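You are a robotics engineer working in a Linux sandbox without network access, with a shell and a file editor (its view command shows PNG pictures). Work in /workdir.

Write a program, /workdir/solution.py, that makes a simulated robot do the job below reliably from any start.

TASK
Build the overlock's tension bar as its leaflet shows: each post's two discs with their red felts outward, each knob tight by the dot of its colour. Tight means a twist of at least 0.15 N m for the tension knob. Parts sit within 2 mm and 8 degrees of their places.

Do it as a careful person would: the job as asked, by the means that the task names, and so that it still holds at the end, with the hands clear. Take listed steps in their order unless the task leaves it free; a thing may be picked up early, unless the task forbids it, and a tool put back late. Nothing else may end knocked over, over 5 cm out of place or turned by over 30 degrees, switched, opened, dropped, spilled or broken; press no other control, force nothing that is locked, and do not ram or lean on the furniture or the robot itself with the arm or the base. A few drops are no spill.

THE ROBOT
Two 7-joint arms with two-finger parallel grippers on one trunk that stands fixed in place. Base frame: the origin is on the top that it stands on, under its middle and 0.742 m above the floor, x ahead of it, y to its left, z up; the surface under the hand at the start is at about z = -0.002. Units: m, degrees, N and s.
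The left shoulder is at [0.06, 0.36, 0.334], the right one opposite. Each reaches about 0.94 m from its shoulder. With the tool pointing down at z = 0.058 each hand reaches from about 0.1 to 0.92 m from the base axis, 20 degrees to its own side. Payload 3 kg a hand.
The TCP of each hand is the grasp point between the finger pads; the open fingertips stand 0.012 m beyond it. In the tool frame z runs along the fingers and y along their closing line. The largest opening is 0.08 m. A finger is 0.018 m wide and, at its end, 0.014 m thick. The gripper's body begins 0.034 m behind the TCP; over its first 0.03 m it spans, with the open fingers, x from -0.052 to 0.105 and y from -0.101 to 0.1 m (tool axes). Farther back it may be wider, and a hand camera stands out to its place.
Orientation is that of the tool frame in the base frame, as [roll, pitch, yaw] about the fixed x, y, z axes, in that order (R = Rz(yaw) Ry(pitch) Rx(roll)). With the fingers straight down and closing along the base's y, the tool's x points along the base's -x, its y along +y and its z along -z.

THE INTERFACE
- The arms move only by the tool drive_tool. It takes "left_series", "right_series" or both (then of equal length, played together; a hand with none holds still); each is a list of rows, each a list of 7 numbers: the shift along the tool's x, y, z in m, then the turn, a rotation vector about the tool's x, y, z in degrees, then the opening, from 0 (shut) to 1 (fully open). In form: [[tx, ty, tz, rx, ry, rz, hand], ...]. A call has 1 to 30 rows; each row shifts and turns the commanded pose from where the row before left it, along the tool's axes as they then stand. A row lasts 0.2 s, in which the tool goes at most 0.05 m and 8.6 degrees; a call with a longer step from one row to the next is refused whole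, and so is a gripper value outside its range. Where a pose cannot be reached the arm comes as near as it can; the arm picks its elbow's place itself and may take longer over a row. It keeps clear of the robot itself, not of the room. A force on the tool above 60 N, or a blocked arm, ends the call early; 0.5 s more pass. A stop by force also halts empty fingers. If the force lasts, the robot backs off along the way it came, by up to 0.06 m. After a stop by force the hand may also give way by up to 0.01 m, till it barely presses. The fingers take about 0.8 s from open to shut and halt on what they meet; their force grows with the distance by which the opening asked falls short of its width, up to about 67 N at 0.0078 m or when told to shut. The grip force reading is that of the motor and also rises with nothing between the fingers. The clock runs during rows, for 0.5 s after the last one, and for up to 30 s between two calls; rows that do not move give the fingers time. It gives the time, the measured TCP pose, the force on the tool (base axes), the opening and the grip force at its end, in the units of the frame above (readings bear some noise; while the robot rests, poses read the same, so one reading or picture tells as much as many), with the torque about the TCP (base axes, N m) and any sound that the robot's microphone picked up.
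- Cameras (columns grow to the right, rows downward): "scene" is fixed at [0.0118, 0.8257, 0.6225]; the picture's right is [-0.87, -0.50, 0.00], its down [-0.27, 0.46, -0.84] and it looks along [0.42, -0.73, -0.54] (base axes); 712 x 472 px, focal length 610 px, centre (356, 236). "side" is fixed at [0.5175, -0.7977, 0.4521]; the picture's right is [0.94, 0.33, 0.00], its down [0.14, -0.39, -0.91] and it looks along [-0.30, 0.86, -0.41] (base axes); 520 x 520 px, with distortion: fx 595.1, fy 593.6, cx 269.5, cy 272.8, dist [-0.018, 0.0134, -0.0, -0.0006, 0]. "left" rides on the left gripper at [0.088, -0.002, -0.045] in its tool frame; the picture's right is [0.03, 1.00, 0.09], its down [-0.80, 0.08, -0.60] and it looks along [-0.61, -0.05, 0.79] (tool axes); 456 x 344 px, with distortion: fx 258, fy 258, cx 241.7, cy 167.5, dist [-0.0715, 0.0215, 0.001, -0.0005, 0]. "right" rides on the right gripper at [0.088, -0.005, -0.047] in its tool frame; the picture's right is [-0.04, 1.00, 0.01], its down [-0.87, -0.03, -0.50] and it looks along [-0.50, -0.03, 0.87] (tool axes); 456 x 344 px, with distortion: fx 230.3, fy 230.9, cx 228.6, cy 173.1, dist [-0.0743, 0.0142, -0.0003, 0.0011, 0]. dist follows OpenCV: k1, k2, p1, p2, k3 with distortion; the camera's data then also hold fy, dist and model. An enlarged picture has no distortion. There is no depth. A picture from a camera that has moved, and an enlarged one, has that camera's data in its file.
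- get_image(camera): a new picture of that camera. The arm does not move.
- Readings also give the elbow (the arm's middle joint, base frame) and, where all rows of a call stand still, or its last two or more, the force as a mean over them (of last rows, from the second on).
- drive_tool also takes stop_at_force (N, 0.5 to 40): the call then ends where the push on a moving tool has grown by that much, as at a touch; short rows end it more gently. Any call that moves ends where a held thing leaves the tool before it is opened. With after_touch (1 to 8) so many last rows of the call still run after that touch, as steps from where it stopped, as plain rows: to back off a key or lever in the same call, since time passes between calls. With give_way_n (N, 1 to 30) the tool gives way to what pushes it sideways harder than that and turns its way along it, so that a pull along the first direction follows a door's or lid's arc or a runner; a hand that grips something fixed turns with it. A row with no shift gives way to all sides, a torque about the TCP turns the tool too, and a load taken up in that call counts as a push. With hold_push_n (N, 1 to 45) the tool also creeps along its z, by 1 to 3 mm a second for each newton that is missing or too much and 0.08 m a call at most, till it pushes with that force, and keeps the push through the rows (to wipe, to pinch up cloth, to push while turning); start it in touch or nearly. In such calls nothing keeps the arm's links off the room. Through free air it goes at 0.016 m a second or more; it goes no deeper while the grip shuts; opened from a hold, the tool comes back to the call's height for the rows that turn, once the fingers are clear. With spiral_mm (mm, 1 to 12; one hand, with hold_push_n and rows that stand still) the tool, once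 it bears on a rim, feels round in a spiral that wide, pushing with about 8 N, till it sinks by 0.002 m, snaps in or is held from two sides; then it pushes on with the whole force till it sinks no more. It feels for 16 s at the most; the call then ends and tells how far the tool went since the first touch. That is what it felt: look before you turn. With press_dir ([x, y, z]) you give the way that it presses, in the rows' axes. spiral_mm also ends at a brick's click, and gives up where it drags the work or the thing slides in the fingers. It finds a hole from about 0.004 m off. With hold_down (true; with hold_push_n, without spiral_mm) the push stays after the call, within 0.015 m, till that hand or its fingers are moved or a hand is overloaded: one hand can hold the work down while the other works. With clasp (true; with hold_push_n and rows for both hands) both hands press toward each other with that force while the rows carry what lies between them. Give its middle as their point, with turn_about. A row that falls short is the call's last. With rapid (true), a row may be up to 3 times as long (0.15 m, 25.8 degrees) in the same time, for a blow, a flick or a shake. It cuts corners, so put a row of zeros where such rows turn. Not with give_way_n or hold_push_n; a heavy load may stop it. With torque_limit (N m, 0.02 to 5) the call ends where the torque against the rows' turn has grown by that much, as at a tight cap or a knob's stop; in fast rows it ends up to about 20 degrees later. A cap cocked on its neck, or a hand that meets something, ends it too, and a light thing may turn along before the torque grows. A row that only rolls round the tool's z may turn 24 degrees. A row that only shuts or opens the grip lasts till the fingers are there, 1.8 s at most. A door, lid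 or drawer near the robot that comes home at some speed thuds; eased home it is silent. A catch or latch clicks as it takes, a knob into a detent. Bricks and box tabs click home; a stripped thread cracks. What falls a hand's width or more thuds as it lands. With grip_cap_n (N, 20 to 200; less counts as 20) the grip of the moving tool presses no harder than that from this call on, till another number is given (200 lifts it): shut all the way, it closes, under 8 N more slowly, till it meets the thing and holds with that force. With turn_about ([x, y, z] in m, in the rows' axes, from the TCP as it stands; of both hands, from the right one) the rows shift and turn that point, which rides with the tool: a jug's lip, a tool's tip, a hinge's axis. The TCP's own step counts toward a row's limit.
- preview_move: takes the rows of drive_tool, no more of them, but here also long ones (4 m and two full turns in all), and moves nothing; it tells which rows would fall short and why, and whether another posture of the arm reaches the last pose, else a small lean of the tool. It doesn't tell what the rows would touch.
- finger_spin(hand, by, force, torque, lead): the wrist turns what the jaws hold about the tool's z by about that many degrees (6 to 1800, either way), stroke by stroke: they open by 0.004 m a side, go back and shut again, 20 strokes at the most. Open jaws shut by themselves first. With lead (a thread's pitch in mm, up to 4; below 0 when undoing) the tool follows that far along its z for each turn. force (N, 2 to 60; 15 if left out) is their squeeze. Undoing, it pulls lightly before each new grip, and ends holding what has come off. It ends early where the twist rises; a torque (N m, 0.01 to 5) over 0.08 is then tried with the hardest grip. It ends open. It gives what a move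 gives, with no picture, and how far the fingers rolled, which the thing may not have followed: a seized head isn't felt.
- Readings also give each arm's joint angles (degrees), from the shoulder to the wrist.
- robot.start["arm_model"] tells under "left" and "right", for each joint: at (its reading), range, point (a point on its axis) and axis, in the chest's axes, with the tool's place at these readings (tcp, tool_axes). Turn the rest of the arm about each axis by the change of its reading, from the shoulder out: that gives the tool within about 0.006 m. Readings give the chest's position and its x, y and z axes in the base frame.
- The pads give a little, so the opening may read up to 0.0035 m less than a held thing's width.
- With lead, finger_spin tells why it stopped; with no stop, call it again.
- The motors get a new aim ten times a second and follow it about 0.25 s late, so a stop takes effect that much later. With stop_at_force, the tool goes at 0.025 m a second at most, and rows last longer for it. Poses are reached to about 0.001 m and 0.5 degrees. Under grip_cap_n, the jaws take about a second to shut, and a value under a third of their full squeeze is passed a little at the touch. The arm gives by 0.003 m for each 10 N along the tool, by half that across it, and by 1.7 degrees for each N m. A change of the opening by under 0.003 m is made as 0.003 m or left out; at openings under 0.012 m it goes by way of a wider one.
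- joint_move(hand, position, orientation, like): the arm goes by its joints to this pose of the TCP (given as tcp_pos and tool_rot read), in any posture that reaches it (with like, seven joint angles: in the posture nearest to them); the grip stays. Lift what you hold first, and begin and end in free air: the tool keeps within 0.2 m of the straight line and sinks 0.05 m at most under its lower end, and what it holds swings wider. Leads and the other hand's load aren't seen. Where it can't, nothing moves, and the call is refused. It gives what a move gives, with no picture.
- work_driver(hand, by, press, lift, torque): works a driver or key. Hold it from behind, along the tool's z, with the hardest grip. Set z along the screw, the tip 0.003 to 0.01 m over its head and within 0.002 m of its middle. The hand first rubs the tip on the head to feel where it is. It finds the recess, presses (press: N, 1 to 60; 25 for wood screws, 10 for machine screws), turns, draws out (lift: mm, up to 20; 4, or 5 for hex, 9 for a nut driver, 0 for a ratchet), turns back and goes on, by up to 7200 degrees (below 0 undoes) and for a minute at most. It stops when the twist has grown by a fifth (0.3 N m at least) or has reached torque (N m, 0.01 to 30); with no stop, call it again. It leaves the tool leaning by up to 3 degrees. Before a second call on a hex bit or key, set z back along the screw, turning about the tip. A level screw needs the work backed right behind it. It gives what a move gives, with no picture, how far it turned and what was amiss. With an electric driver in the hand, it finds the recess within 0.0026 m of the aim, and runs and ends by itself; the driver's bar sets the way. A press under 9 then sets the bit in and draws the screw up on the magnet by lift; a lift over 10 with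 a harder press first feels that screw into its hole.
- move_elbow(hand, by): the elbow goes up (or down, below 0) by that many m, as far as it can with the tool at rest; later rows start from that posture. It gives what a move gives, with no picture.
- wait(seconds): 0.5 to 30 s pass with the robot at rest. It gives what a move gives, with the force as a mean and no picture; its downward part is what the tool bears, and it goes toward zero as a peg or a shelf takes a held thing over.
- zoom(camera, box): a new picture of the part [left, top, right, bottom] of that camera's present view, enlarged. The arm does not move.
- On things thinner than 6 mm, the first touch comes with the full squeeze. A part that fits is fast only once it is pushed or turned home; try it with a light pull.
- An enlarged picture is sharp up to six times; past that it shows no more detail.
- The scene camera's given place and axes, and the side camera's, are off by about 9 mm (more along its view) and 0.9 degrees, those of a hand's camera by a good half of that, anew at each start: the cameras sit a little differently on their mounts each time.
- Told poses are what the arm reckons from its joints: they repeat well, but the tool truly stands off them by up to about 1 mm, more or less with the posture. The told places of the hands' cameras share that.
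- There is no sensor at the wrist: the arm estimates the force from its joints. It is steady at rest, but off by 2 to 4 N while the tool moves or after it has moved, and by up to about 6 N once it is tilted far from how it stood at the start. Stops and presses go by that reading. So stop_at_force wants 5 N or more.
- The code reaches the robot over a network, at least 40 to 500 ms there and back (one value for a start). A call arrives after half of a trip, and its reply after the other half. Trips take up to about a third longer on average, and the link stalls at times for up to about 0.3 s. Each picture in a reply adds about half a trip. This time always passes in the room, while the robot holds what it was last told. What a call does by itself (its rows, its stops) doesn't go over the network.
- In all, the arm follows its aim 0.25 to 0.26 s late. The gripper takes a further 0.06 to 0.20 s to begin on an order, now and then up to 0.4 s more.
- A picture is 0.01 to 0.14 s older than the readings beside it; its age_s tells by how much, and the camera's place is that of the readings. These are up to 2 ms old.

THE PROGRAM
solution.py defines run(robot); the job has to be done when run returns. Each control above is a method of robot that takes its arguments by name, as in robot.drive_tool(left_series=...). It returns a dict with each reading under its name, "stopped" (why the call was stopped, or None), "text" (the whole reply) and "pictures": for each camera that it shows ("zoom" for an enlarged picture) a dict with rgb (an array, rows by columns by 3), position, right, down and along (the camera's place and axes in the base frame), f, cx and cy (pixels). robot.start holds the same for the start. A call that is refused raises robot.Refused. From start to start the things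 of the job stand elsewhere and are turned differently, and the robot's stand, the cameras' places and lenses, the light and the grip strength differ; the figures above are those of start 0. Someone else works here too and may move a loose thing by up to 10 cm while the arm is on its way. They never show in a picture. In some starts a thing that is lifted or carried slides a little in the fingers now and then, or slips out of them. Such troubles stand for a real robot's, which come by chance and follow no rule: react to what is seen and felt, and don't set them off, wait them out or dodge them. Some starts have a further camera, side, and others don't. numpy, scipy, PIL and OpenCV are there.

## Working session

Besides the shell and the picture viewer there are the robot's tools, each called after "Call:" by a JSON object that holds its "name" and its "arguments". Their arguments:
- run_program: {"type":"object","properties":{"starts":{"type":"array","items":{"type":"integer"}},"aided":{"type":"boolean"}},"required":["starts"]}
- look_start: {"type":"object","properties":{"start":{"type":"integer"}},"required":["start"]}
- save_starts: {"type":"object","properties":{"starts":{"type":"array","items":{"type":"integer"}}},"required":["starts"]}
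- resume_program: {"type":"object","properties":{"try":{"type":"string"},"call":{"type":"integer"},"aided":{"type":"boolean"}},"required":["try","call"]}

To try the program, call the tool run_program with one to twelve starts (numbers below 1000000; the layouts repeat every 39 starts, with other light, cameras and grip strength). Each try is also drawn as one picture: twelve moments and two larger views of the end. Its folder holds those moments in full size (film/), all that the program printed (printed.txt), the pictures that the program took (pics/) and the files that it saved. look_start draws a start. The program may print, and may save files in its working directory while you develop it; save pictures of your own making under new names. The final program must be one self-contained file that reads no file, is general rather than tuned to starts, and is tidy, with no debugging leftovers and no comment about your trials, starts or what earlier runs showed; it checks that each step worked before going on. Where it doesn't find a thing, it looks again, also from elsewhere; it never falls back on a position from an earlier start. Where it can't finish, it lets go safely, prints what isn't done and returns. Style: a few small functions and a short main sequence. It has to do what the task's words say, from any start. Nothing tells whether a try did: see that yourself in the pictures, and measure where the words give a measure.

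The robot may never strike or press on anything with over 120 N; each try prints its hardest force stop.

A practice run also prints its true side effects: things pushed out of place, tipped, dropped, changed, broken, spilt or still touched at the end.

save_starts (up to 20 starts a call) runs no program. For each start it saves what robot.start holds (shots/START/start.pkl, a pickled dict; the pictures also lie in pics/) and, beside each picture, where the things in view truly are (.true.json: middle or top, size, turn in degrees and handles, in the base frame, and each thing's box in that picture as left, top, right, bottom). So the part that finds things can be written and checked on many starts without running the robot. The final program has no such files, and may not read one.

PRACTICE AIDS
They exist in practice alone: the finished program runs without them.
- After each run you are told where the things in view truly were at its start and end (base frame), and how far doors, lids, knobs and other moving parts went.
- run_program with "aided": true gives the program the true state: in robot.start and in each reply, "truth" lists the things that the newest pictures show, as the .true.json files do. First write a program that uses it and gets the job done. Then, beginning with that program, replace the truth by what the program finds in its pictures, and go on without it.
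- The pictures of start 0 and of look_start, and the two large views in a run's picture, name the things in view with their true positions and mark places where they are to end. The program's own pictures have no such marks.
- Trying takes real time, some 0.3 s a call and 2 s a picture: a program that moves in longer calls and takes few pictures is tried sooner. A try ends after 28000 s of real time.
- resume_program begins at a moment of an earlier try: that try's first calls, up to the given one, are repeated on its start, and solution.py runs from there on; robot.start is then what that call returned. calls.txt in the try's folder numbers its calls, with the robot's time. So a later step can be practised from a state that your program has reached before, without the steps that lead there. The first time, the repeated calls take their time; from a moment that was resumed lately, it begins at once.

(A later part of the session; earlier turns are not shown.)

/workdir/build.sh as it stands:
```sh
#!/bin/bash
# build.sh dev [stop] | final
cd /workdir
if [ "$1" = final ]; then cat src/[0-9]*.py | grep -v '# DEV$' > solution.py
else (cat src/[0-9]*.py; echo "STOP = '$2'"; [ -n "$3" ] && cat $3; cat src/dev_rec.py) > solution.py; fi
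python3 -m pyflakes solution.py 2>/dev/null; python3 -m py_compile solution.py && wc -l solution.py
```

```bash
cd /workdir && cat src/40*.py src/50*.py src/60*.py | grep -v '# DEV$'
```

```text
# ---------------------------------------------------------------- finding the things in pictures

WORK_AREA = np.stack(np.mgrid[80:640, -620:620], -1) * MM
HUES, LEAST_CHROMA = np.array([50, 358, 140, 218]), (0.6, 0.4, 0.2, 0.3)


def spots(view, z, radii, least):
    """Middles of round things with one of these radii (mm) near a level, the plainest first."""
    places = np.dstack([WORK_AREA, np.full(WORK_AREA.shape[:2], z)])
    pixels = view.project(places)
    logs = sample(view.logs, pixels)
    grain = ((cv2.Sobel(logs, -1, 0, 1) + 1j * cv2.Sobel(logs, -1, 1, 0)) ** 2).sum(2)
    grain *= view.shows(pixels) / (abs(grain) + 0.02)
    offsets = np.arange(-18, 19)[:, None] + 1j * np.arange(-18, 19)
    roundness = 0
    for radius in radii:
        band = np.exp(-(abs(offsets) - radius) ** 2 / 4)
        kernel = band / band.sum() * np.exp(2j * np.angle(offsets))
        roundness = np.maximum(roundness, cv2.filter2D(grain.real, -1, kernel.real) + cv2.filter2D(grain.imag, -1, kernel.imag))
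    peaks = (roundness == ndimage.maximum_filter(roundness, 25)) & (roundness > least)
    found = places[peaks][np.argsort(-roundness[peaks])]
    return found[view.sees(found)]


def bare_places(view, z):
    """Places on a level in the middle of the table, with how much the colour varies about each."""
    places = np.mgrid[200:420:30, -240:241:30, 0:1].reshape(3, -1).T * MM + UP * z
    places = places[view.sees(places)]
    patch = np.mgrid[-24:25:1.5, -24:25:1.5, 0:1].reshape(3, -1).T * MM
    return places, np.ptp(sample(view.logs, view.project(places[:, None] + patch)), axis=1).max(1)


def colour_at(view, placed, radii, z=0.0, percent=50):
    """The log colour along circles (mm) about the z axis of a pose."""
    points = np.stack([ring(radius, z)[:, 0] for radius in radii]) * MM
    return np.percentile(sample(view.logs, view.project(apply(placed, points))), percent, axis=(0, 1))


def chroma(colours):
    """Hue and saturation of log colours, as complex numbers."""
    return colours @ np.exp(2j * np.pi * np.arange(3) / 3)


def likeness(colour):
    """How strongly a log colour, taken against white, shows each of the four paints (0 to 1)."""
    return np.exp(-(wrap(np.angle(chroma(colour), deg=True) - HUES) / 30) ** 2) * min(abs(chroma(colour)) / 0.35, 1)


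def find_bar(view, z):
    """The rough pose of the bar, whose top is near level z, from the row of its dots; None if it is not in view."""
    places = spots(view, z, [8], 0.3)[:40]
    paints = np.array([likeness(colour_at(view, pose(place=p), [2, 4]) - colour_at(view, pose(place=p), [12.5], percent=65)) for p in places])
    most, row = 2.2, None
    for a, b in itertools.permutations(places, 2):
        if abs(length(b - a) - 62 * MM) < 8 * MM:
            gaps = length(places - (a + np.outer([-1, 0, 1, 2], b - a))[:, None])
            votes = paints[gaps.argmin(1), range(4)] * (gaps.min(1) < 5 * MM)
            if votes.sum() > most:
                most, row = votes.sum(), np.polyfit(DOTS[:, 0], places[gaps.argmin(1)], 1, w=votes)
    if row is None:
        return None
    along, middle = row
    return pose(turn(UP * bearing_of(along)), view.eye + (middle - view.eye) / length(along)) @ pose(place=-DOTS.mean(0))


def stereo_points(a, b):
    """The places of the features that two views share."""
    sift = cv2.SIFT_create(contrastThreshold=0.015)
    (keys_a, looks_a), (keys_b, looks_b) = (sift.detectAndCompute(cv2.cvtColor(v.rgb, cv2.COLOR_RGB2GRAY), None) for v in (a, b))
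    if not keys_a or not keys_b:
        return np.zeros((0, 3))
    pairs = cv2.BFMatcher(crossCheck=True).match(looks_a, looks_b)
    rays_a, rays_b = a.rays([keys_a[m.queryIdx].pt for m in pairs]), b.rays([keys_b[m.trainIdx].pt for m in pairs])
    normals = np.cross(rays_a, rays_b)
    depths = (np.cross(b.eye - a.eye, rays_b) * normals).sum(1) / np.maximum(length(normals) ** 2, 1e-9)
    meet = (abs(unit(normals) @ (b.eye - a.eye)) < 3 * MM) & (depths > 0.15) & (depths < 0.9)
    return (a.eye + rays_a * depths[:, None])[meet]


def find_leaflets(views, table):
    """The plane (normal and offset) of the leaflets, which lean back by 30 degrees; None if the views don't show it."""
    points = np.concatenate([stereo_points(a, b) for a, b in zip(views, views[1:])])
    points = points[(points[:, 2] > table + 0.03) & (points[:, 0] > 0.3)]
    most, plane = 15, None
    for bearing in np.arange(-30, 30, 0.5):
        normal = turn(UP * bearing) @ turn([0, -60, 0]) @ UP
        offsets = points @ normal
        votes = np.exp(-((offsets[:, None] - offsets) / (3 * MM)) ** 2).sum(1)
        if votes.max(initial=0) > most:
            most, plane = votes.max(), (normal, offsets[votes.argmax()])
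    return plane


@dataclass(eq=False)
class Part:
    shape: Round
    kind: str
    pose: np.ndarray
    score: float

    @property
    def place(self):
        return self.pose[:3, 3]

    @property
    def axis(self):
        return self.pose[:3, 2] if angle_between(self.pose[:3, 2], UP) > 6 else UP


def spring_kind(view, placed):
    """Light and shade play on a spring's cap, but the wall of its bore stays black or light."""
    eye = apply(inverse(placed), view.eye)
    if 12 < angle_between(eye, UP) < 65:
        wall = colour_at(view, placed @ pose(place=unit(eye * [1, 1, 0]) * -1.8 * MM), [0.4, 0.8], 8) - view.arm.white
        return "white spring" if wall.mean() > -1.35 else "black spring"
    cap = colour_at(view, placed, [5, 6, 7], 8) - view.arm.white
    return "black spring" if cap.mean() < -0.7 and angle_between(eye, UP) < 65 else "spring"


def kind_of(view, shape, placed):
    """Names a part by its colour, as far as the view tells it; None if the colour doesn't suit its shape."""
    if shape is SPRING:
        return spring_kind(view, placed)
    if shape in (FELT_UP, DOME_UP):
        red = likeness(colour_at(view, placed, [7.5, 9, 10.5], 2, 35) - view.arm.white)[1] > 0.4
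        return "disc" if red == (shape is FELT_UP) else None
    points = apply(placed, np.stack([ring(10.5, z)[:, 0] for z in (8, 0)]) * MM)
    colours = sample(view.logs, view.project(points)).reshape(-1, 3) - view.arm.white
    vivid = colours[np.argsort(abs(chroma(colours)))[len(colours) * 4 // 5]]
    rim = colour_at(view, placed, [12], 9) - view.arm.white if shape is KNOB.flipped else vivid
    paint = likeness(vivid).argmax()
    return f"{COLOURS[paint]} knob" if likeness(rim)[paint] > 0.35 and abs(chroma(vivid)) > LEAST_CHROMA[paint] else None


def tilted(tilt, count):
    return [turn(UP * bearing) @ turn([0, tilt, 0]) for bearing in np.arange(count) * 360 / count]


UPRIGHT = [(shape, np.eye(3)) for shape in (FELT_UP, DOME_UP, SPRING, KNOB, KNOB.flipped)]
TOPPLED = ([(shape, axes) for shape, _ in UPRIGHT for axes in tilted(17, 6) + tilted(35, 12)]
           + [(shape, axes) for shape in (SPRING, KNOB) for axes in tilted(90, 25)])


def identify(view, place):
    """The part near a place that explains a view best, however it lies; None if there is none."""
    def promise(guess):
        shape, placed = guess[0], pose(guess[1], place)
        outline = apply(placed, shape.outline(view, placed)[0])[::2]
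        return best_shift(view, outline, 10 * MM, 0.8 * MM)[1] if len(outline) > 15 else 0

    def explain(shape, axes, play):
        placed, score = catch(shape, pose(axes, place), view, [5, 5, 6, play, play, play], 11 * MM, depths=(0,))
        return Part(shape, kind_of(view, shape, placed), placed, score)

    parts = [explain(*guess, 2) for guess in UPRIGHT]
    if not any(part.kind and part.score > 0.8 for part in parts):
        parts += [explain(*guess, 8) for guess in sorted(TOPPLED, key=promise)[-8:]]
    parts = [part for part in parts if part.kind and part.score > part.shape.least]
    return max(parts, key=lambda part: part.score + 0.05 * (part.axis is UP), default=None)


# ---------------------------------------------------------------- the work place, and getting about in it

def column(place, radius, height):
    """Points on the flank of an upright cylinder."""
    levels = np.linspace(height, 0, int(height / 0.02) + 1, endpoint=False)
    return np.concatenate([ring(radius, z, int(8 + radius / 0.004))[:, 0] + place for z in levels])


def hand_boxes(opening):
    """Low and high corners of the hand's body, its plug, camera and wrist, and the fingers' tips and roots."""
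    y = opening / MM / 2
    body = [[(-32, -103, -95), (32, 103, -34)], [(-52, -40, -95), (-32, 40, -34)],
            [(32, -20, -85), (110, 20, -42)], [(-55, -55, -290), (55, 55, -95)]]
    finger = np.array([[(-9, y, -8), (9, y + 17, 12)], [(-11, y, -34), (11, y + 27, -8)]])
    return np.sort(np.concatenate([body, finger, finger * [1, -1, 1]]), axis=1) * MM


class Bench:
    """What the robot knows of its work place."""

    def __init__(self, robot):
        self.robot = robot
        self.arms = [Arm(robot, side) for side in ("left", "right")]
        self.bar, self.home, self.bar_shape, self.leaflets = None, None, BarShape(), None
        self.parts, self.tried, self.shunned = [], [], None
        self.held, self.gripped = None, None

    @property
    def table(self):
        return self.bar[2, 3] - BAR_TOP

    def other(self, arm):
        return self.arms[arm is self.arms[0]]

    def on_post(self, index, height):
        return apply(self.bar, FEET[index] + UP * height)

    def attempts(self, place, arm=None):
        """How often an arm, or either, has been sent to a place during this step."""
        return sum(arm in (None, other) and length((tool[:3, 3] - place)[:2]) < 0.02 for other, tool in self.tried)

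    def is_loose(self, place):
        """Whether a part at this place would be neither on a post nor inside the bar."""
        local = apply(inverse(self.bar), place)
        return length((FEET - local)[:, :2]).min() > 16 * MM and (local[2] > -2 * MM or any(abs(local[:2]) > [0.128, 0.035]))

    def obstacles(self, arm, target=None):
        """Points on all that the hand has to keep clear of, but for what stands right at a target."""
        top = [(x, y, 0) for x in np.linspace(-128, 128, 27) for y in np.linspace(-43, 35, 9)]
        guides = [(x + side, 25.5, z) for x in FEET[:, 0] / MM for side in (-5, 5) for z in (8, 16)]
        things = [apply(self.bar, np.array(top + guides) * MM), column(UP * self.table, 0.075, 0.12)]
        for foot, stack in zip(apply(self.bar, FEET), self.bar_shape.stacks):
            things += [column(foot, 3 * MM, POSTS[0, 2]), column(foot, 13.5 * MM, stack)]
        things += [apply(part.pose, part.shape.edges[::5, 0] * MM) for part in self.parts]
        things += [column(other.base, 0.098, 0.4) for other in self.arms] + [column(self.other(arm).base + UP * 0.17, 0.135, 0.23)]
        return np.concatenate([points for points in things if target is None or length((points - target)[:, :2]).max() > 19 * MM])

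    def clearance(self, tool, opening, obstacles):
        """The hand's least distance from the obstacles, the leaflets and the boards; below 0 where they meet."""
        boxes = hand_boxes(opening)
        local = apply(inverse(tool), obstacles)
        local = local[length(local[:, :2]) < 0.14, None]
        outside = np.maximum(boxes[:, 0] - local, local - boxes[:, 1])
        gaps = length(np.maximum(outside, 0)) + np.minimum(outside.max(-1), 0)
        corners = apply(tool, boxes[:, list(itertools.product((0, 1), repeat=3)), range(3)])
        normal, offset = self.leaflets
        return min(gaps.min(initial=1), (corners @ normal).min() - offset - 3 * MM, corners[:4, :, 2].min() - self.table - BOARD)


def holding(held, place, heading, axis=UP):
    """The tool's pose that puts a part (held: its pose in the tool) at a place, with its axis along a direction."""
    rotation = swing(UP, axis) @ swing(hanging(heading) @ held[:3, 2], UP) @ hanging(heading)
    return pose(rotation, place - rotation @ held[:3, 3])


def strain(arm, tool):
    """How awkward a pose's distance is for an arm."""
    return np.interp(arm.reach(tool), [0.15, 0.16, 0.2, NEAREST_REACH - MM, NEAREST_REACH, 0.38, 0.62, 0.77, 0.81],
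                     [50, 3.5, 2.8, 2.8, 1, 0, 0, 2.5, 50])


def awkwardness(bench, arm, tool, opening, obstacles):
    """How badly a pose suits an arm: by its reach, its wrist's range, the room about the hand and earlier failures."""
    twist = abs(wrap(arm.polar(tool)[3] - arm.middle_heading(tool, arm.reach(tool) < NEAREST_REACH)))
    room = bench.clearance(tool, opening, obstacles) / MM
    failures = sum(other is arm and length((old - tool)[:3, 3]) < 0.02 and length(turn_of(inverse(old) @ tool)) < 35 for other, old in bench.tried)
    return (strain(arm, tool) + np.interp(twist, [0, 110, 145, 170], [0, 0.5, 2, 50])
            + np.interp(room, [-20, 0, 2, 8], [80, 8, 2.5, 0]) + 2 * failures)


def route(bench, arm, goal):
    """Way points: up, across at a height that is clear, and down to the goal."""
    if arm.tucked:
        outward = [unit((tool[:3, 3] - arm.base) * [1, 1, 0]) * (TUCKED_REACH - arm.polar(tool)[0]) for tool in (arm.aim, goal)]
        return [raised(shifted(tool, way), TRAVEL_HEIGHT) for tool, way in zip((arm.aim, goal), outward)] + [goal]
    obstacles = bench.obstacles(arm)
    for height in np.arange(TRAVEL_HEIGHT, 0.3, 0.03):
        ways = [backed(arm.aim, height), backed(goal, height)]
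        rooms = [bench.clearance(tool, arm.opening, obstacles) for tool in (ways[0], *arm.between(*ways, 0.03, 12))]
        if min(rooms) >= min(10 * MM, rooms[0] - 3 * MM, rooms[-1] - 3 * MM):
            break
    return ways + [goal]


def go_to_middle(bench, arm):
    _, bearing, _, heading = arm.polar(arm.aim) * arm.sign
    arm.go(*route(bench, arm, arm.at(0.33, -40, 0.19, heading - bearing)))


def straighten(bench, arm):
    """Brings an arm back to the usual posture, over the middle of the table."""
    if arm.tucked:
        arm.move(route(bench, arm, arm.aim)[0])
        arm.swing_to(TUCKED_JOINTS)
    else:
        go_to_middle(bench, arm)
    arm.swing_to(USUAL_JOINTS)


def untuck(bench, arm):
    """Straightens an arm that is tucked or whose elbow has strayed."""
    if max(abs(arm.joints[[2, 4]])) > 60:
        straighten(bench, arm)


def tuck(bench, arm, tool):
    """Tucks an arm, and swings it round by its joints till it faces a pose."""
    if arm.tucked:
        arm.move(route(bench, arm, arm.aim)[0])
    else:
        go_to_middle(bench, arm)
        arm.swing_to(TUCKED_JOINTS)
    _, bearing, _, heading = (arm.polar(tool) - arm.polar(arm.tool_at(TUCKED_JOINTS))) * arm.sign
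    arm.swing_to(TUCKED_JOINTS + [-bearing, 0, 0, 0, 0, 0, np.clip(heading - bearing, -160, 160)])


def park(bench, arm):
    if length(arm.place - arm.rest[:3, 3]) > 0.02:
        untuck(bench, arm)
        arm.go(*route(bench, arm, arm.rest))


def use(bench, arm, tool=None):
    """Sends the other arm to rest, and gives this one the posture that suits a pose."""
    park(bench, bench.other(arm))
    bench.arm = arm
    if tool is not None and arm.reach(tool) < NEAREST_REACH:
        tuck(bench, arm, tool)
    else:
        untuck(bench, arm)


def gets_to(bench, arm, tool, hover):
    """Readies an arm for a pose, and tells whether it gets there: from where it is, or else from the usual posture."""
    use(bench, arm, tool)
    above = shifted(tool, UP * hover)
    if arm.can_reach(*route(bench, arm, above), tool):
        return True
    if arm.tucked or length(arm.joints - USUAL_JOINTS) < 10:
        return False
    straighten(bench, arm)
    return arm.can_reach(*route(bench, arm, above), tool)


def approach(bench, options, opening, hover):
    """Takes the best of some options (arm, pose, extra cost) that is in reach, and readies its arm."""
    obstacles = {arm: bench.obstacles(arm, tool[:3, 3]) for arm, tool in {arm: tool for arm, tool, _ in options[::-1]}.items()}
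    costs = [awkwardness(bench, arm, tool, opening, obstacles[arm]) + extra for arm, tool, extra in options]
    for index in np.argsort(costs)[:40]:
        arm, tool, _ = options[index]
        if costs[index] < 30 and gets_to(bench, arm, tool, hover):
            bench.tried.append((arm, tool))
            return tool
    bench.tried.append(options[0][:2])
    raise Trouble("no hand can get there")


# ---------------------------------------------------------------- getting to know the work place

STRIPS = (0.08, 0.24, 0.40)
COARSE_TO_FINE = (3, 2, 1, 0.6, 0.4, 0.35)


def lookout(arm, x, y, ahead=5):
    """The tool's pose in which its camera is high over this place and looks down, and so many degrees ahead."""
    axis = arm.camera[:3, 2]
    tool = pose(hanging(0, np.degrees(np.arctan2(-axis[0], axis[2])) - ahead))
    return shifted(tool, [x, y, 0.37] - apply(tool, arm.camera[:3, 3]))


def sight_bar(bench):
    """The bar's pose as the arm in use sees it from where it is, with the views; None if it doesn't see it."""
    arm = bench.arm
    rough = find_bar(arm.overview(), BAR_TOP)
    if rough is None:
        return None
    views = [arm.look(apply(rough, middle), 0.03) for middle in (DOTS + POSTS) / 2]
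    placed, score = fit(bench.bar_shape, rough, views, [3, 3, 3, 1, 1, 1], reaches=COARSE_TO_FINE)
    return (placed, views) if score > 0.4 else None


def seek_bar(bench):
    arm = bench.arm
    for x, y in [(0.3, 0.08), (0.25, 0), (0.33, -0.1), (0.27, 0.2)]:
        goal = lookout(arm, x, y * arm.sign)
        arm.go(*(route(bench, arm, goal) if bench.leaflets else [goal]))
        sight = sight_bar(bench)
        if sight:
            return sight
    raise Trouble("the bar is not to be seen")


def levelled(placed):
    return pose(turn(UP * bearing_of(placed[:, 0])), placed[:3, 3])


def solve_camera(arm, sights):
    """The camera's pose in the hand that makes the sights of the bar agree; the first, far one counts less."""
    marks, first = np.r_[DOTS, POSTS], levelled(sights[0][0])
    seen = [(views[0].tool, apply(inverse(views[0].pose) @ placed, marks)) for placed, views in sights]

    def errors(change):
        camera, bar = nudged(arm.mount, change[:6]), nudged(first, [*change[6:9], 0, 0, change[9]])
        gaps = np.array([apply(tool @ camera, points) - apply(bar, marks) for tool, points in seen]) / MM
        return np.r_[0.3 * gaps[0].ravel(), gaps[1:].ravel(), change[:3] / 20, change[3:6] / 1.5]

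    return nudged(arm.mount, optimize.least_squares(errors, np.zeros(10)).x[:6])


def align_with_fingers(arm):
    """Settles the camera's height and roll in the hand, which the sights of the bar leave loose."""
    views = [arm.look(apply(arm.pose, [0.009, side * (arm.gap / 2 + 0.005), 0.008]), 0.014) for side in (-1, 1)]
    tool = views[0].tool
    placed, score = best(fit(FingersShape(), shifted(tool, UP * dz * MM), views, [0.5, 0.5, 2, 0.01, 0.01, 0.01]) for dz in range(-5, 6))
    if score > 0.6:
        arm.camera = inverse(placed) @ tool @ arm.camera


def calibrate(bench):
    """Finds the bar, and from several sights of it how the camera of the arm in use truly sits and what it sees as white."""
    arm = bench.arm
    sights = [seek_bar(bench)]
    rough = sights[0][0]
    for twist in (45, 125, -35):
        rotation = hanging(arm.middle_heading(rough, False) + twist * arm.sign)
        arm.go(pose(rotation, rough[:3, 3] + UP * 0.16))
        sights += filter(None, [sight_bar(bench)])
    require(len(sights) > 2, "the bar is not to be seen from close by")
    placed, views = sights[-1]
    seen = inverse(views[0].pose) @ placed
    arm.camera = solve_camera(arm, sights)
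    align_with_fingers(arm)
    bench.bar = bench.home = levelled(views[0].pose @ seen)
    arm.white = np.median([colour_at(view, bench.bar @ pose(place=dot), [11], percent=65) for view, dot in zip(views, DOTS)], 0)


def scan(bench, x, y, width=0.095, least=0.42):
    """Looks down from a place, and lists anew the loose parts on the strip of table that runs under it."""
    use(bench, bench.arms[0 if y > 0 else 1])
    arm = bench.arm
    arm.opening = FULL_GAP
    arm.go(*route(bench, arm, lookout(arm, x, y)))
    view, (normal, offset) = arm.overview(), bench.leaflets
    places = spots(view, bench.table + 0.02, [9, 13], least)
    places = places[(abs(places[:, 1] - y) < width) & (places @ normal > offset + 5 * MM)]
    places = places[length(places[:, None] - apply(bench.bar, DOTS)).min(1) > 4 * MM]
    bench.parts = [part for part in bench.parts if abs(part.place[1] - y) > width - 0.01 or not view.sees(part.place[None])[0]]
    for place in places[:24]:
        part = identify(arm.look(place, 0.028), view.on_level(view.project(place), bench.table + 0.014))
        if part and bench.is_loose(part.place):
            twins = [other for other in bench.parts if length((other.place - part.place)[:2]) < 14 * MM]
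            bench.parts = [other for other in bench.parts if other not in twins] + [max(twins + [part], key=lambda twin: twin.score)]


def survey(bench):
    """Clears the view, and lets each arm find the bar, the leaflets and the parts on its side."""
    for arm in bench.arms:
        arm.opening = FULL_GAP
        arm.go(raised(arm.aim, arm.rest[2, 3]), arm.rest)
    views = []
    for arm in bench.arms:
        use(bench, arm)
        for y in STRIPS[::-1]:
            arm.go(lookout(arm, 0.3, y * arm.sign, ahead=35))
            views.append(arm.overview())
        calibrate(bench)
        bench.leaflets = find_leaflets(views, bench.table)
        require(bench.leaflets, "the leaflets are not to be seen")
        for y in STRIPS:
            scan(bench, 0.3, y * arm.sign)


def find(bench, kind, shape):
    """The loose part that suits best; where none is known for sure, it looks again, first nearby and then from other places."""
    def doubt(part):
        return (part.shape is not shape) + bench.attempts(part.place) / 3 + (part.kind != kind) / 3 + (1 - part.score) / 2

    strips = sorted([*STRIPS, *np.negative(STRIPS)], key=lambda y: abs(y - bench.arm.place[1]))
    scans = [(0.3, y) for y in strips] + [(x, y * stretch, 0.2, 0.3) for x, stretch in ((0.25, 0.7), (0.35, 1.15)) for y in strips]
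    for count, where in enumerate(scans):
        part = min((part for part in bench.parts if kind.endswith(part.kind)), key=doubt, default=None)
        if part and (doubt(part) < 1 or count >= len(strips)):
            return part
        scan(bench, *where)
    raise Trouble(f"no {kind} is to be seen")
```

```bash
cd /workdir && ./build.sh final && grep -n "DEV\|print(\|open(\|truth\|STOP" solution.py; python3 -m pyflakes solution.py; awk 'length>150' solution.py | wc -l; cp solution.py tmp/final_v1.py; head -c 1500 runs/044_start97/calls.txt; ls runs/044_start97/pics | tail -3
```

```text
1426 solution.py
1281:            print(f"{what}: {trouble}")
1423:        print(f"Giving up: {trouble}. Not done:", ", ".join(step[0] for step in steps))
0
1 0.2 s get_image
2 0.7 s get_image
3 6.4 s drive_tool
4 9.1 s drive_tool
5 11.1 s drive_tool
6 11.4 s zoom
7 13.5 s drive_tool
8 13.8 s zoom
9 16.0 s drive_tool
10 16.3 s zoom
11 18.2 s drive_tool
12 18.5 s zoom
13 19.1 s zoom
14 19.6 s zoom
15 20.0 s zoom
16 20.5 s zoom
17 23.5 s drive_tool
18 23.8 s zoom
19 24.4 s zoom
20 24.8 s zoom
21 25.3 s zoom
22 25.7 s zoom
23 29.1 s drive_tool
24 29.4 s zoom
25 30.0 s zoom
26 30.5 s zoom
27 30.9 s zoom
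28 31.4 s zoom
29 36.8 s drive_tool
30 37.1 s zoom
31 37.7 s zoom
32 38.1 s zoom
33 38.6 s zoom
34 39.0 s zoom
35 39.5 s zoom
36 40.0 s zoom
37 45.6 s drive_tool
38 45.9 s zoom
39 46.5 s zoom
40 47.6 s zoom
41 48.7 s zoom
42 52.0 s drive_tool
43 52.3 s zoom
44 53.0 s zoom
45 53.6 s zoom
46 54.2 s zoom
47 54.8 s zoom
48 55.4 s zoom
49 58.6 s drive_tool
50 58.9 s zoom
51 59.6 s zoom
52 60.1 s zoom
53 60.8 s zoom
54 61.4 s zoom
55 64.3 s drive_tool
56 66.3 s drive_tool
57 66.6 s zoom
58 68.8 s drive_tool
59 69.1 s zoom
60 71.2 s drive_tool
61 71.5 s zoom
62 73.9 s drive_tool
63 74.2 s zoom
64 74.8 s zoom
65 75.2 s zoom
66 75.7 s zoom
67 76.1 s zoom
68 79.4 s drive_tool
69 79.7 s zoom
70 80.2 s zoom
71 80.7 s zoom
72 81.1 s zoom
73 81.6 s zoom
74 85.0 s drive_tool
75 85.3 s zoom
76 85.9 s zoom
77 86.3 s zoom
78 86.8 s zoom
79 87.2 s zoom
80 92.7 s drive_tool
81 93.0 s zoom
82 93.6 s zoom
83 94.0 s zoom
84 94.5 s zoom
85 94.9 s zoom
86 95.4 s zoom
87 95.9 s zoom
88 102.0 s drive_tool
89 102.3 s zoom
90 102.9 s zoom
91 103.5 s zoom
92 104.1555_zoom.png
560_zoom.json
560_zoom.png
python3.13: No module named pyflakes
```

Call:
{"name": "run_program", "arguments": {"starts": [20,21,22,23,24,25,26,27]}}

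```text
start 20: the program ran to its end; ended at 1432 s after 716 calls; force stops 0; side effects: none; picture: runs/045_start20/film.png
truly, at the start (base frame, m): tension bar middle [0.301, 0.006, 0.022], turned 34.0 degrees; tension disc middle [0.303, -0.175, 0.011], turned -89.0 degrees; tension disc middle [0.393, -0.174, 0.011], turned -101.0 degrees; needle spring middle [0.258, -0.391, 0.0], turned 113.0 degrees; tension disc middle [0.394, -0.227, 0.011], turned 95.0 degrees; tension disc middle [0.304, -0.227, 0.011], turned 76.0 degrees; needle spring middle [0.283, 0.304, 0.008], turned 66.0 degrees; tension disc middle [0.304, -0.28, 0.011], turned 73.0 degrees; tension disc middle [0.394, -0.278, 0.011], turned -103.0 degrees; looper spring middle [0.378, 0.276, 0.008], turned 11.0 degrees; tension disc middle [0.395, -0.33, 0.011], turned 81.0 degrees; tension disc middle [0.304, -0.331, 0.011], turned 81.0 degrees; looper spring middle [0.311, 0.357, 0.008], turned 25.0 degrees; tension knob middle [0.362, 0.187, 0.009], turned -14.0 degrees; tension knob middle [0.437, 0.24, 0.009], turned 89.0 degrees; tension knob middle [0.416, 0.278, 0.009], turned -83.0 degrees
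truly, at the end (base frame, m): tension bar middle [0.299, 0.011, 0.022], turned 30.0 degrees; tension disc middle [0.271, -0.002, 0.024], turned -47.0 degrees; tension disc middle [0.378, 0.06, 0.028], turned -54.0 degrees; needle spring middle [0.27, -0.002, 0.038], turned 50.0 degrees; tension disc middle [0.378, 0.06, 0.024], turned 153.0 degrees; tension disc middle [0.217, -0.033, 0.028], turned 121.0 degrees; needle spring middle [0.217, -0.033, 0.038], turned 65.0 degrees; tension disc middle [0.217, -0.033, 0.024], turned 135.0 degrees; tension disc middle [0.325, 0.029, 0.028], turned -30.0 degrees; looper spring middle [0.324, 0.029, 0.038], turned -20.0 degrees; tension disc middle [0.324, 0.029, 0.024], turned 66.0 degrees; tension disc middle [0.271, -0.001, 0.028], turned 137.0 degrees; looper spring middle [0.378, 0.06, 0.038], turned 24.0 degrees; tension knob middle [0.217, -0.033, 0.055], turned 73.0 degrees; tension knob middle [0.27, -0.002, 0.055], turned 179.0 degrees; tension knob middle [0.324, 0.029, 0.055], turned 8.0 degrees
the black spring on the red post: it is no longer where it was

start 21: the program ran to its end; ended at 1712 s after 759 calls; force stops 0; side effects: none; picture: runs/045_start21/film.png
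truly, at the start (base frame, m): tension bar middle [0.298, 0.067, 0.022], turned 133.0 degrees; tension disc middle [0.34, -0.142, 0.01], turned -72.0 degrees; tension disc middle [0.429, -0.134, 0.01], turned 82.0 degrees; needle spring middle [0.428, 0.366, 0.007], turned 16.0 degrees; tension disc middle [0.433, -0.186, 0.01], turned 82.0 degrees; tension disc middle [0.344, -0.194, 0.01], turned 106.0 degrees; needle spring middle [0.29, 0.395, 0.007], turned -175.0 degrees; tension disc middle [0.349, -0.246, 0.01], turned 115.0 degrees; tension disc middle [0.439, -0.238, 0.01], turned 78.0 degrees; looper spring middle [0.326, 0.252, 0.007], turned -109.0 degrees; tension disc middle [0.443, -0.29, 0.01], turned 107.0 degrees; tension disc middle [0.354, -0.298, 0.01], turned 114.0 degrees; looper spring middle [0.449, 0.28, 0.007], turned 94.0 degrees; tension knob middle [0.36, 0.308, 0.009], turned 82.0 degrees; tension knob middle [0.429, 0.44, 0.009], turned 37.0 degrees; tension knob middle [0.528, -0.295, 0.001], turned -85.0 degrees
truly, at the end (base frame, m): tension bar middle [0.297, 0.055, 0.022], turned 123.0 degrees; tension disc middle [0.312, 0.027, 0.023], turned -116.0 degrees; tension disc middle [0.245, 0.132, 0.027], turned 41.0 degrees; needle spring middle [0.312, 0.027, 0.037], turned -145.0 degrees; tension disc middle [0.245, 0.132, 0.023], turned 40.0 degrees; tension disc middle [0.346, -0.025, 0.027], turned 63.0 degrees; needle spring middle [0.346, -0.024, 0.037], turned -142.0 degrees; tension disc middle [0.345, -0.025, 0.023], turned 90.0 degrees; tension disc middle [0.278, 0.08, 0.027], turned 54.0 degrees; looper spring middle [0.245, 0.132, 0.037], turned -178.0 degrees; tension disc middle [0.278, 0.079, 0.023], turned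 79.0 degrees; tension disc middle [0.312, 0.028, 0.027], turned 71.0 degrees; looper spring middle [0.278, 0.079, 0.037], turned -24.0 degrees; tension knob middle [0.345, -0.025, 0.055], turned 99.0 degrees; tension knob middle [0.312, 0.027, 0.055], turned 16.0 degrees; tension knob middle [0.278, 0.08, 0.055], turned 38.0 degrees
the black spring on the red post: it lies differently
tightening the red knob: it got away from the fingers
tightening the red knob: the bar is no longer where it was
the blue knob on the blue post: it does not sit on its post

start 22: the program ran to its end; ended at 1496 s after 751 calls; force stops 0; side effects: none; picture: runs/045_start22/film.png
truly, at the start (base frame, m): tension bar middle [0.32, 0.101, 0.03], turned 103.0 degrees; tension disc middle [0.209, 0.467, 0.019], turned -85.0 degrees; tension disc middle [0.295, 0.495, 0.019], turned -61.0 degrees; needle spring middle [0.384, -0.231, 0.016], turned -44.0 degrees; tension disc middle [0.311, 0.445, 0.019], turned -71.0 degrees; tension disc middle [0.225, 0.418, 0.019], turned 104.0 degrees; needle spring middle [0.348, -0.072, 0.016], turned 55.0 degrees; tension disc middle [0.241, 0.368, 0.019], turned -86.0 degrees; tension disc middle [0.326, 0.396, 0.019], turned -65.0 degrees; looper spring middle [0.491, -0.151, 0.016], turned -138.0 degrees; tension disc middle [0.343, 0.347, 0.019], turned -66.0 degrees; tension disc middle [0.257, 0.319, 0.019], turned -59.0 degrees; looper spring middle [0.374, -0.281, 0.008], turned -109.0 degrees; tension knob middle [0.416, -0.208, 0.017], turned 100.0 degrees; tension knob middle [0.505, -0.063, 0.017], turned -14.0 degrees; tension knob middle [0.525, -0.199, 0.017], turned -154.0 degrees
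truly, at the end (base frame, m): tension bar middle [0.319, 0.098, 0.03], turned 103.0 degrees; tension disc middle [0.296, 0.188, 0.032], turned -144.0 degrees; tension disc middle [0.31, 0.128, 0.036], turned -55.0 degrees; needle spring middle [0.323, 0.067, 0.046], turned 82.0 degrees; tension disc middle [0.323, 0.067, 0.032], turned -34.0 degrees; tension disc middle [0.296, 0.188, 0.036], turned -75.0 degrees; needle spring middle [0.337, 0.007, 0.046], turned -8.0 degrees; tension disc middle [0.337, 0.007, 0.032], turned -55.0 degrees; tension disc middle [0.337, 0.007, 0.036], turned -55.0 degrees; looper spring middle [0.31, 0.127, 0.046], turned -11.0 degrees; tension disc middle [0.31, 0.127, 0.032], turned 6.0 degrees; tension disc middle [0.324, 0.067, 0.036], turned 149.0 degrees; looper spring middle [0.296, 0.188, 0.046], turned 38.0 degrees; tension knob middle [0.337, 0.007, 0.063], turned 117.0 degrees; tension knob middle [0.323, 0.067, 0.063], turned -126.0 degrees; tension knob middle [0.31, 0.128, 0.063], turned 96.0 degrees
the upper disc on the red post: the left arm stopped: stopped in row 10 (left hand): the held thing left the tool; the commanded pose is now the measured one

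start 23: the program ran to its end; ended at 1609 s after 788 calls; force stops 1, the hardest at 66 N; side effects: none; picture: runs/045_start23/film.png
truly, at the start (base frame, m): tension bar middle [0.262, 0.005, 0.027], turned 73.0 degrees; tension disc middle [0.329, 0.389, 0.016], turned 99.0 degrees; tension disc middle [0.419, 0.379, 0.016], turned 82.0 degrees; needle spring middle [0.406, -0.25, 0.013], turned 50.0 degrees; tension disc middle [0.413, 0.327, 0.016], turned -90.0 degrees; tension disc middle [0.323, 0.338, 0.016], turned -90.0 degrees; needle spring middle [0.235, -0.327, 0.013], turned -100.0 degrees; tension disc middle [0.317, 0.287, 0.016], turned 91.0 degrees; tension disc middle [0.406, 0.276, 0.016], turned 85.0 degrees; looper spring middle [0.356, -0.252, 0.013], turned 150.0 degrees; tension disc middle [0.4, 0.224, 0.016], turned -102.0 degrees; tension disc middle [0.311, 0.234, 0.016], turned 95.0 degrees; looper spring middle [0.313, -0.156, 0.005], turned -112.0 degrees; tension knob middle [0.427, -0.358, 0.01], turned -15.0 degrees; tension knob middle [0.402, -0.171, 0.006], turned -62.0 degrees; tension knob middle [0.331, -0.391, 0.014], turned -123.0 degrees
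truly, at the end (base frame, m): tension bar middle [0.258, 0.006, 0.027], turned 72.0 degrees; tension disc middle [0.226, -0.082, 0.028], turned 125.0 degrees; tension disc middle [0.265, 0.036, 0.032], turned 107.0 degrees; needle spring middle [0.226, -0.081, 0.042], turned -103.0 degrees; tension disc middle [0.285, 0.095, 0.028], turned -64.0 degrees; tension disc middle [0.226, -0.082, 0.032], turned -91.0 degrees; needle spring middle [0.246, -0.023, 0.042], turned -149.0 degrees; tension disc middle [0.266, 0.036, 0.028], turned 134.0 degrees; tension disc middle [0.285, 0.095, 0.032], turned 127.0 degrees; looper spring middle [0.285, 0.094, 0.042], turned -80.0 degrees; tension disc middle [0.245, -0.022, 0.028], turned 120.0 degrees; tension disc middle [0.245, -0.023, 0.032], turned 149.0 degrees; looper spring middle [0.265, 0.035, 0.042], turned -41.0 degrees; tension knob middle [0.226, -0.082, 0.06], turned -105.0 degrees; tension knob middle [0.245, -0.023, 0.06], turned -41.0 degrees; tension knob middle [0.265, 0.036, 0.06], turned 38.0 degrees
the green knob on the green post: it slipped out of the fingers

start 24: the program ran to its end; ended at 1632 s after 695 calls; force stops 0; side effects: none; picture: runs/045_start24/film.png
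truly, at the start (base frame, m): tension bar middle [0.272, -0.032, 0.023], turned -85.0 degrees; tension disc middle [0.31, -0.273, 0.011], turned -58.0 degrees; tension disc middle [0.398, -0.254, 0.011], turned 111.0 degrees; needle spring middle [0.474, -0.267, 0.0], turned 57.0 degrees; tension disc middle [0.409, -0.304, 0.011], turned -66.0 degrees; tension disc middle [0.321, -0.323, 0.011], turned 91.0 degrees; needle spring middle [0.308, 0.232, 0.008], turned 86.0 degrees; tension disc middle [0.332, -0.375, 0.011], turned -82.0 degrees; tension disc middle [0.421, -0.355, 0.011], turned 89.0 degrees; looper spring middle [0.347, 0.341, 0.008], turned 97.0 degrees; tension disc middle [0.431, -0.406, 0.011], turned 113.0 degrees; tension disc middle [0.344, -0.426, 0.011], turned 81.0 degrees; looper spring middle [0.317, -0.195, 0.0], turned -70.0 degrees; tension knob middle [0.427, 0.253, 0.01], turned -59.0 degrees; tension knob middle [0.423, 0.37, 0.01], turned -109.0 degrees; tension knob middle [0.328, 0.292, 0.01], turned -29.0 degrees
truly, at the end (base frame, m): tension bar middle [0.269, -0.032, 0.023], turned -85.0 degrees; tension disc middle [0.264, 0.061, 0.024], turned -111.0 degrees; tension disc middle [0.276, -0.062, 0.028], turned -123.0 degrees; needle spring middle [0.269, -0.001, 0.038], turned -135.0 degrees; tension disc middle [0.275, -0.062, 0.024], turned 60.0 degrees; tension disc middle [0.264, 0.061, 0.028], turned 33.0 degrees; needle spring middle [0.263, 0.061, 0.038], turned 162.0 degrees; tension disc middle [0.282, -0.124, 0.028], turned 49.0 degrees; looper spring middle [0.282, -0.123, 0.038], turned 118.0 degrees; tension disc middle [0.281, -0.124, 0.024], turned 73.0 degrees; tension disc middle [0.269, -0.001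, 0.028], turned -49.0 degrees; looper spring middle [0.276, -0.062, 0.038], turned -141.0 degrees; tension knob middle [0.264, 0.061, 0.056], turned -94.0 degrees; tension knob middle [0.27, 0.0, 0.056], turned -158.0 degrees; tension knob middle [0.275, -0.062, 0.056], turned 119.0 degrees; tension knob middle [0.281, -0.124, 0.056], turned 147.0 degrees

start 25: the program ran to its end; ended at 1541 s after 783 calls; force stops 0; side effects: none; picture: runs/045_start25/film.png
truly, at the start (base frame, m): tension bar middle [0.238, 0.066, 0.021], turned 153.0 degrees; tension disc middle [0.206, 0.418, 0.009], turned -86.0 degrees; tension disc middle [0.296, 0.415, 0.009], turned 91.0 degrees; needle spring middle [0.288, -0.364, 0.006], turned -116.0 degrees; tension disc middle [0.294, 0.363, 0.009], turned 85.0 degrees; tension disc middle [0.204, 0.365, 0.009], turned 95.0 degrees; needle spring middle [0.444, -0.176, 0.006], turned 106.0 degrees; tension disc middle [0.203, 0.313, 0.009], turned -82.0 degrees; tension disc middle [0.293, 0.311, 0.009], turned 97.0 degrees; looper spring middle [0.279, -0.228, 0.006], turned 164.0 degrees; tension disc middle [0.291, 0.259, 0.009], turned -77.0 degrees; tension disc middle [0.201, 0.262, 0.009], turned -93.0 degrees; looper spring middle [0.334, -0.331, 0.006], turned -5.0 degrees; tension knob middle [0.443, -0.249, 0.008], turned 29.0 degrees; tension knob middle [0.384, -0.176, 0.008], turned -153.0 degrees; tension knob middle [0.354, -0.239, 0.008], turned 119.0 degrees
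truly, at the end (base frame, m): tension bar middle [0.237, 0.064, 0.021], turned 153.0 degrees; tension disc middle [0.209, 0.076, 0.022], turned -52.0 degrees; tension disc middle [0.319, 0.018, 0.026], turned 153.0 degrees; needle spring middle [0.319, 0.018, 0.036], turned -113.0 degrees; tension disc middle [0.154, 0.104, 0.022], turned 28.0 degrees; tension disc middle [0.263, 0.047, 0.026], turned 175.0 degrees; needle spring middle [0.264, 0.047, 0.036], turned 152.0 degrees; tension disc middle [0.263, 0.047, 0.022], turned -154.0 degrees; tension disc middle [0.154, 0.104, 0.026], turned 39.0 degrees; looper spring middle [0.154, 0.104, 0.036], turned 0.0 degrees; tension disc middle [0.319, 0.018, 0.022], turned -146.0 degrees; tension disc middle [0.209, 0.076, 0.026], turned -149.0 degrees; looper spring middle [0.209, 0.076, 0.036], turned -140.0 degrees; tension knob middle [0.319, 0.018, 0.053], turned 178.0 degrees; tension knob middle [0.264, 0.047, 0.053], turned -78.0 degrees; tension knob middle [0.209, 0.075, 0.053], turned -154.0 degrees

start 26: the program ran to its end; ended at 1544 s after 711 calls; force stops 0; side effects: none; picture: runs/045_start26/film.png
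truly, at the start (base frame, m): tension bar middle [0.256, 0.028, 0.029], turned -176.0 degrees; tension disc middle [0.35, -0.195, 0.018], turned -105.0 degrees; tension disc middle [0.44, -0.185, 0.018], turned 79.0 degrees; needle spring middle [0.397, 0.343, 0.015], turned 81.0 degrees; tension disc middle [0.446, -0.236, 0.018], turned -97.0 degrees; tension disc middle [0.356, -0.246, 0.018], turned -101.0 degrees; needle spring middle [0.296, 0.178, 0.015], turned -145.0 degrees; tension disc middle [0.362, -0.298, 0.018], turned -77.0 degrees; tension disc middle [0.451, -0.289, 0.018], turned -80.0 degrees; looper spring middle [0.293, -0.251, 0.007], turned 166.0 degrees; tension disc middle [0.457, -0.34, 0.018], turned 87.0 degrees; tension disc middle [0.367, -0.349, 0.018], turned 100.0 degrees; looper spring middle [0.328, 0.28, 0.015], turned 136.0 degrees; tension knob middle [0.441, 0.327, 0.016], turned -116.0 degrees; tension knob middle [0.412, -0.17, 0.016], turned -177.0 degrees; tension knob middle [0.362, 0.203, 0.016], turned -136.0 degrees
truly, at the end (base frame, m): tension bar middle [0.254, 0.026, 0.029], turned -176.0 degrees; tension disc middle [0.347, 0.03, 0.031], turned -86.0 degrees; tension disc middle [0.161, 0.017, 0.035], turned -9.0 degrees; needle spring middle [0.285, 0.025, 0.044], turned 34.0 degrees; tension disc middle [0.162, 0.017, 0.031], turned -92.0 degrees; tension disc middle [0.347, 0.029, 0.035], turned -65.0 degrees; needle spring middle [0.347, 0.029, 0.044], turned -156.0 degrees; tension disc middle [0.285, 0.026, 0.031], turned -60.0 degrees; tension disc middle [0.224, 0.021, 0.035], turned -31.0 degrees; looper spring middle [0.223, 0.022, 0.044], turned -163.0 degrees; tension disc middle [0.223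, 0.022, 0.031], turned 135.0 degrees; tension disc middle [0.285, 0.026, 0.035], turned 44.0 degrees; looper spring middle [0.161, 0.017, 0.044], turned 78.0 degrees; tension knob middle [0.347, 0.029, 0.062], turned -119.0 degrees; tension knob middle [0.285, 0.025, 0.062], turned -78.0 degrees; tension knob middle [0.223, 0.021, 0.062], turned -66.0 degrees
the black spring on the yellow post: it lies differently

start 27: the program ran to its end; ended at 1084 s after 721 calls; force stops 0; side effects: none; picture: runs/045_start27/film.png
truly, at the start (base frame, m): tension bar middle [0.259, 0.016, 0.027], turned -177.0 degrees; tension disc middle [0.293, 0.379, 0.016], turned 81.0 degrees; tension disc middle [0.383, 0.377, 0.016], turned -71.0 degrees; needle spring middle [0.271, -0.195, 0.013], turned 154.0 degrees; tension disc middle [0.382, 0.325, 0.016], turned 100.0 degrees; tension disc middle [0.292, 0.327, 0.016], turned 92.0 degrees; needle spring middle [0.439, -0.133, 0.005], turned -52.0 degrees; tension disc middle [0.292, 0.275, 0.016], turned 80.0 degrees; tension disc middle [0.381, 0.273, 0.016], turned 80.0 degrees; looper spring middle [0.258, -0.356, 0.005], turned -107.0 degrees; tension disc middle [0.38, 0.222, 0.016], turned 84.0 degrees; tension disc middle [0.29, 0.223, 0.016], turned 112.0 degrees; looper spring middle [0.338, -0.209, 0.013], turned -132.0 degrees; tension knob middle [0.445, -0.229, 0.014], turned 23.0 degrees; tension knob middle [0.369, -0.136, 0.012], turned 71.0 degrees; tension knob middle [0.441, -0.343, 0.014], turned 144.0 degrees
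truly, at the end (base frame, m): tension bar middle [0.259, 0.016, 0.027], turned -177.0 degrees; tension disc middle [0.351, 0.018, 0.029], turned -143.0 degrees; tension disc middle [0.166, 0.007, 0.033], turned 115.0 degrees; needle spring middle [0.351, 0.018, 0.043], turned -173.0 degrees; tension disc middle [0.228, 0.012, 0.029], turned 59.0 degrees; tension disc middle [0.351, 0.018, 0.033], turned 68.0 degrees; needle spring middle [0.29, 0.014, 0.043], turned 81.0 degrees; tension disc middle [0.289, 0.014, 0.029], turned 54.0 degrees; tension disc middle [0.29, 0.014, 0.033], turned 38.0 degrees; looper spring middle [0.174, -0.354, 0.005], turned -109.0 degrees; tension disc middle [0.166, 0.007, 0.029], turned 13.0 degrees; tension disc middle [0.228, 0.01, 0.033], turned 86.0 degrees; looper spring middle [0.228, 0.011, 0.043], turned -173.0 degrees; tension knob middle [0.445, -0.229, 0.014], turned 23.0 degrees; tension knob middle [0.369, -0.136, 0.012], turned 71.0 degrees; tension knob middle [0.441, -0.343, 0.014], turned 144.0 degrees
the black spring on the red post: the left arm stopped: stopped in row 6 (left hand): the held thing left the tool; the commanded pose is now the measured one
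the black spring on the red post: this is a white spring
the black spring on the red post: this is a white spring
the black spring on the red post: it is no longer where it was
the white spring on the blue post: it is no longer where it was
the white spring on the blue post: no hand can get there
the white spring on the blue post: no hand can get there
the white spring on the blue post: no hand can get there
the white spring on the blue post: no hand can get there
the white spring on the blue post: something keeps the fingers from it
the white spring on the blue post: the left arm stopped: out of reach
the white spring on the blue post: the left arm stopped: out of reach
the white spring on the blue post: the left arm stopped: out of reach
the white spring on the blue post: the left arm stopped: out of reach
the white spring on the blue post: the left arm stopped: out of reach
the white spring on the blue post: the left arm stopped: out of reach
Giving up: the white spring on the blue post failed again and again. Not done: the white spring on the blue post, the yellow knob on the yellow post, tightening the yellow knob, the red knob on the red post, tightening the red knob, the green knob on the green post, tightening the green knob, the blue knob on the blue post, tightening the blue knob
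getting clear: the left arm stopped: out of reach
getting clear: the left arm stopped: out of reach
getting clear: the left arm stopped: out of reach
getting clear: the left arm stopped: out of reach
```

View /workdir/runs/045_start27/film.png

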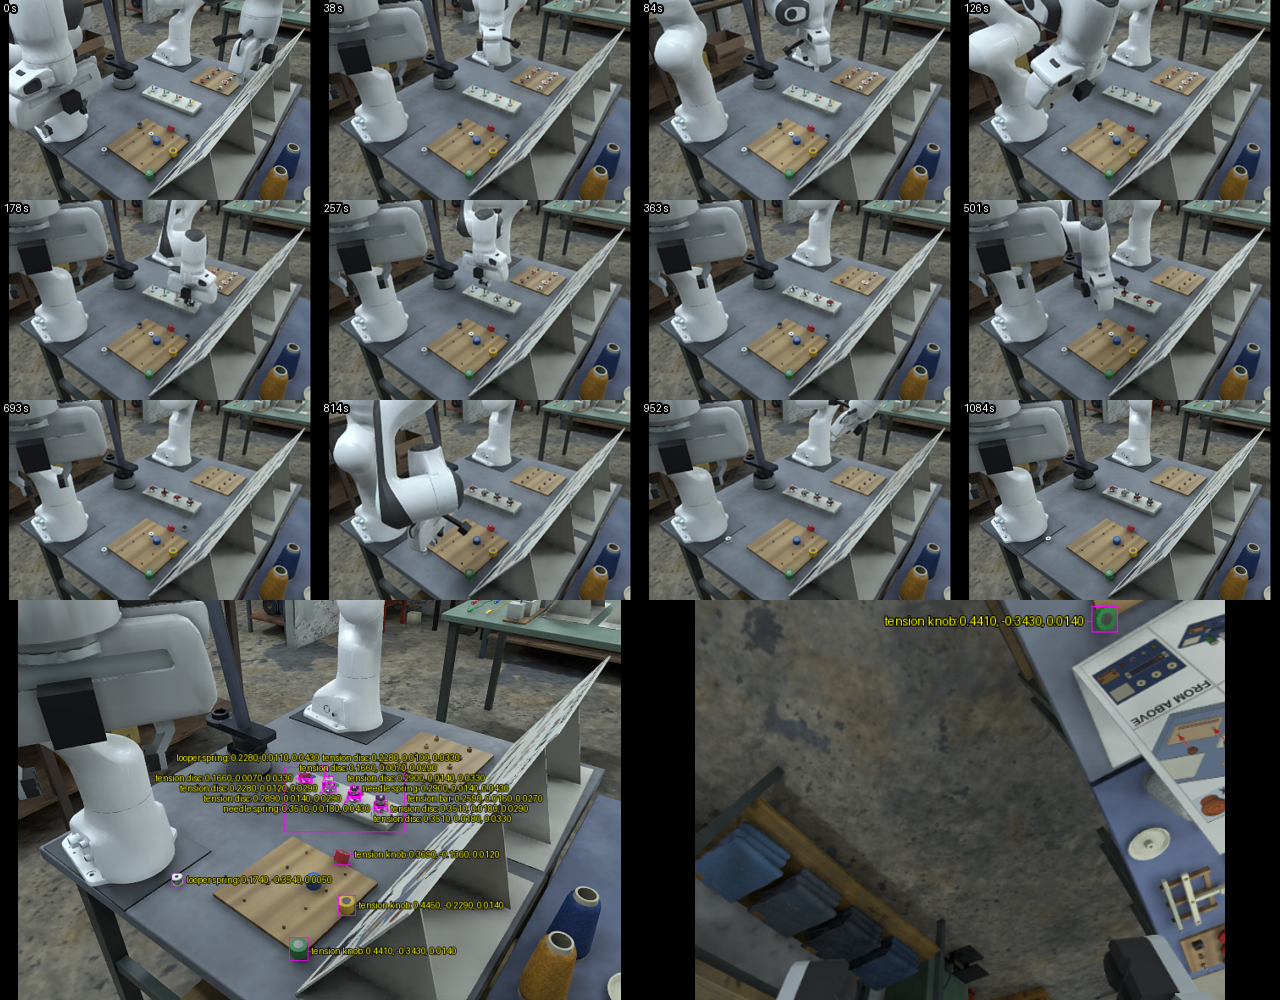

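```bash
cd /workdir && ls runs/045_start27 runs/045_start27/film; tail -5 runs/045_start27/calls.txt; ls runs/045_start27/pics | wc -l; cat runs/045_start27/pics/$(ls runs/045_start27/pics | grep json | tail -1)
```

```text
runs/045_start27:
calls.txt
film
film.png
pics
printed.txt
solution.py

runs/045_start27/film:
00_0s.png
01_38s.png
02_84s.png
03_126s.png
04_178s.png
05_257s.png
06_363s.png
07_501s.png
08_693s.png
09_814s.png
10_952s.png
11_1084s.png
715 1069.1 s drive_tool
716 1070.3 s drive_tool
717 1071.7 s drive_tool
718 1081.3 s drive_tool
719 1083.5 s drive_tool
684
{"position": [0.2802, -0.3609, 0.0476], "right": [0.0254, -0.9994, -0.0245], "down": [-0.3884, -0.0325, 0.9209], "along": [-0.9212, -0.0139, -0.389], "f": 641.9, "cx": 292.0, "cy": 154.4, "age_s": 0.108}
```

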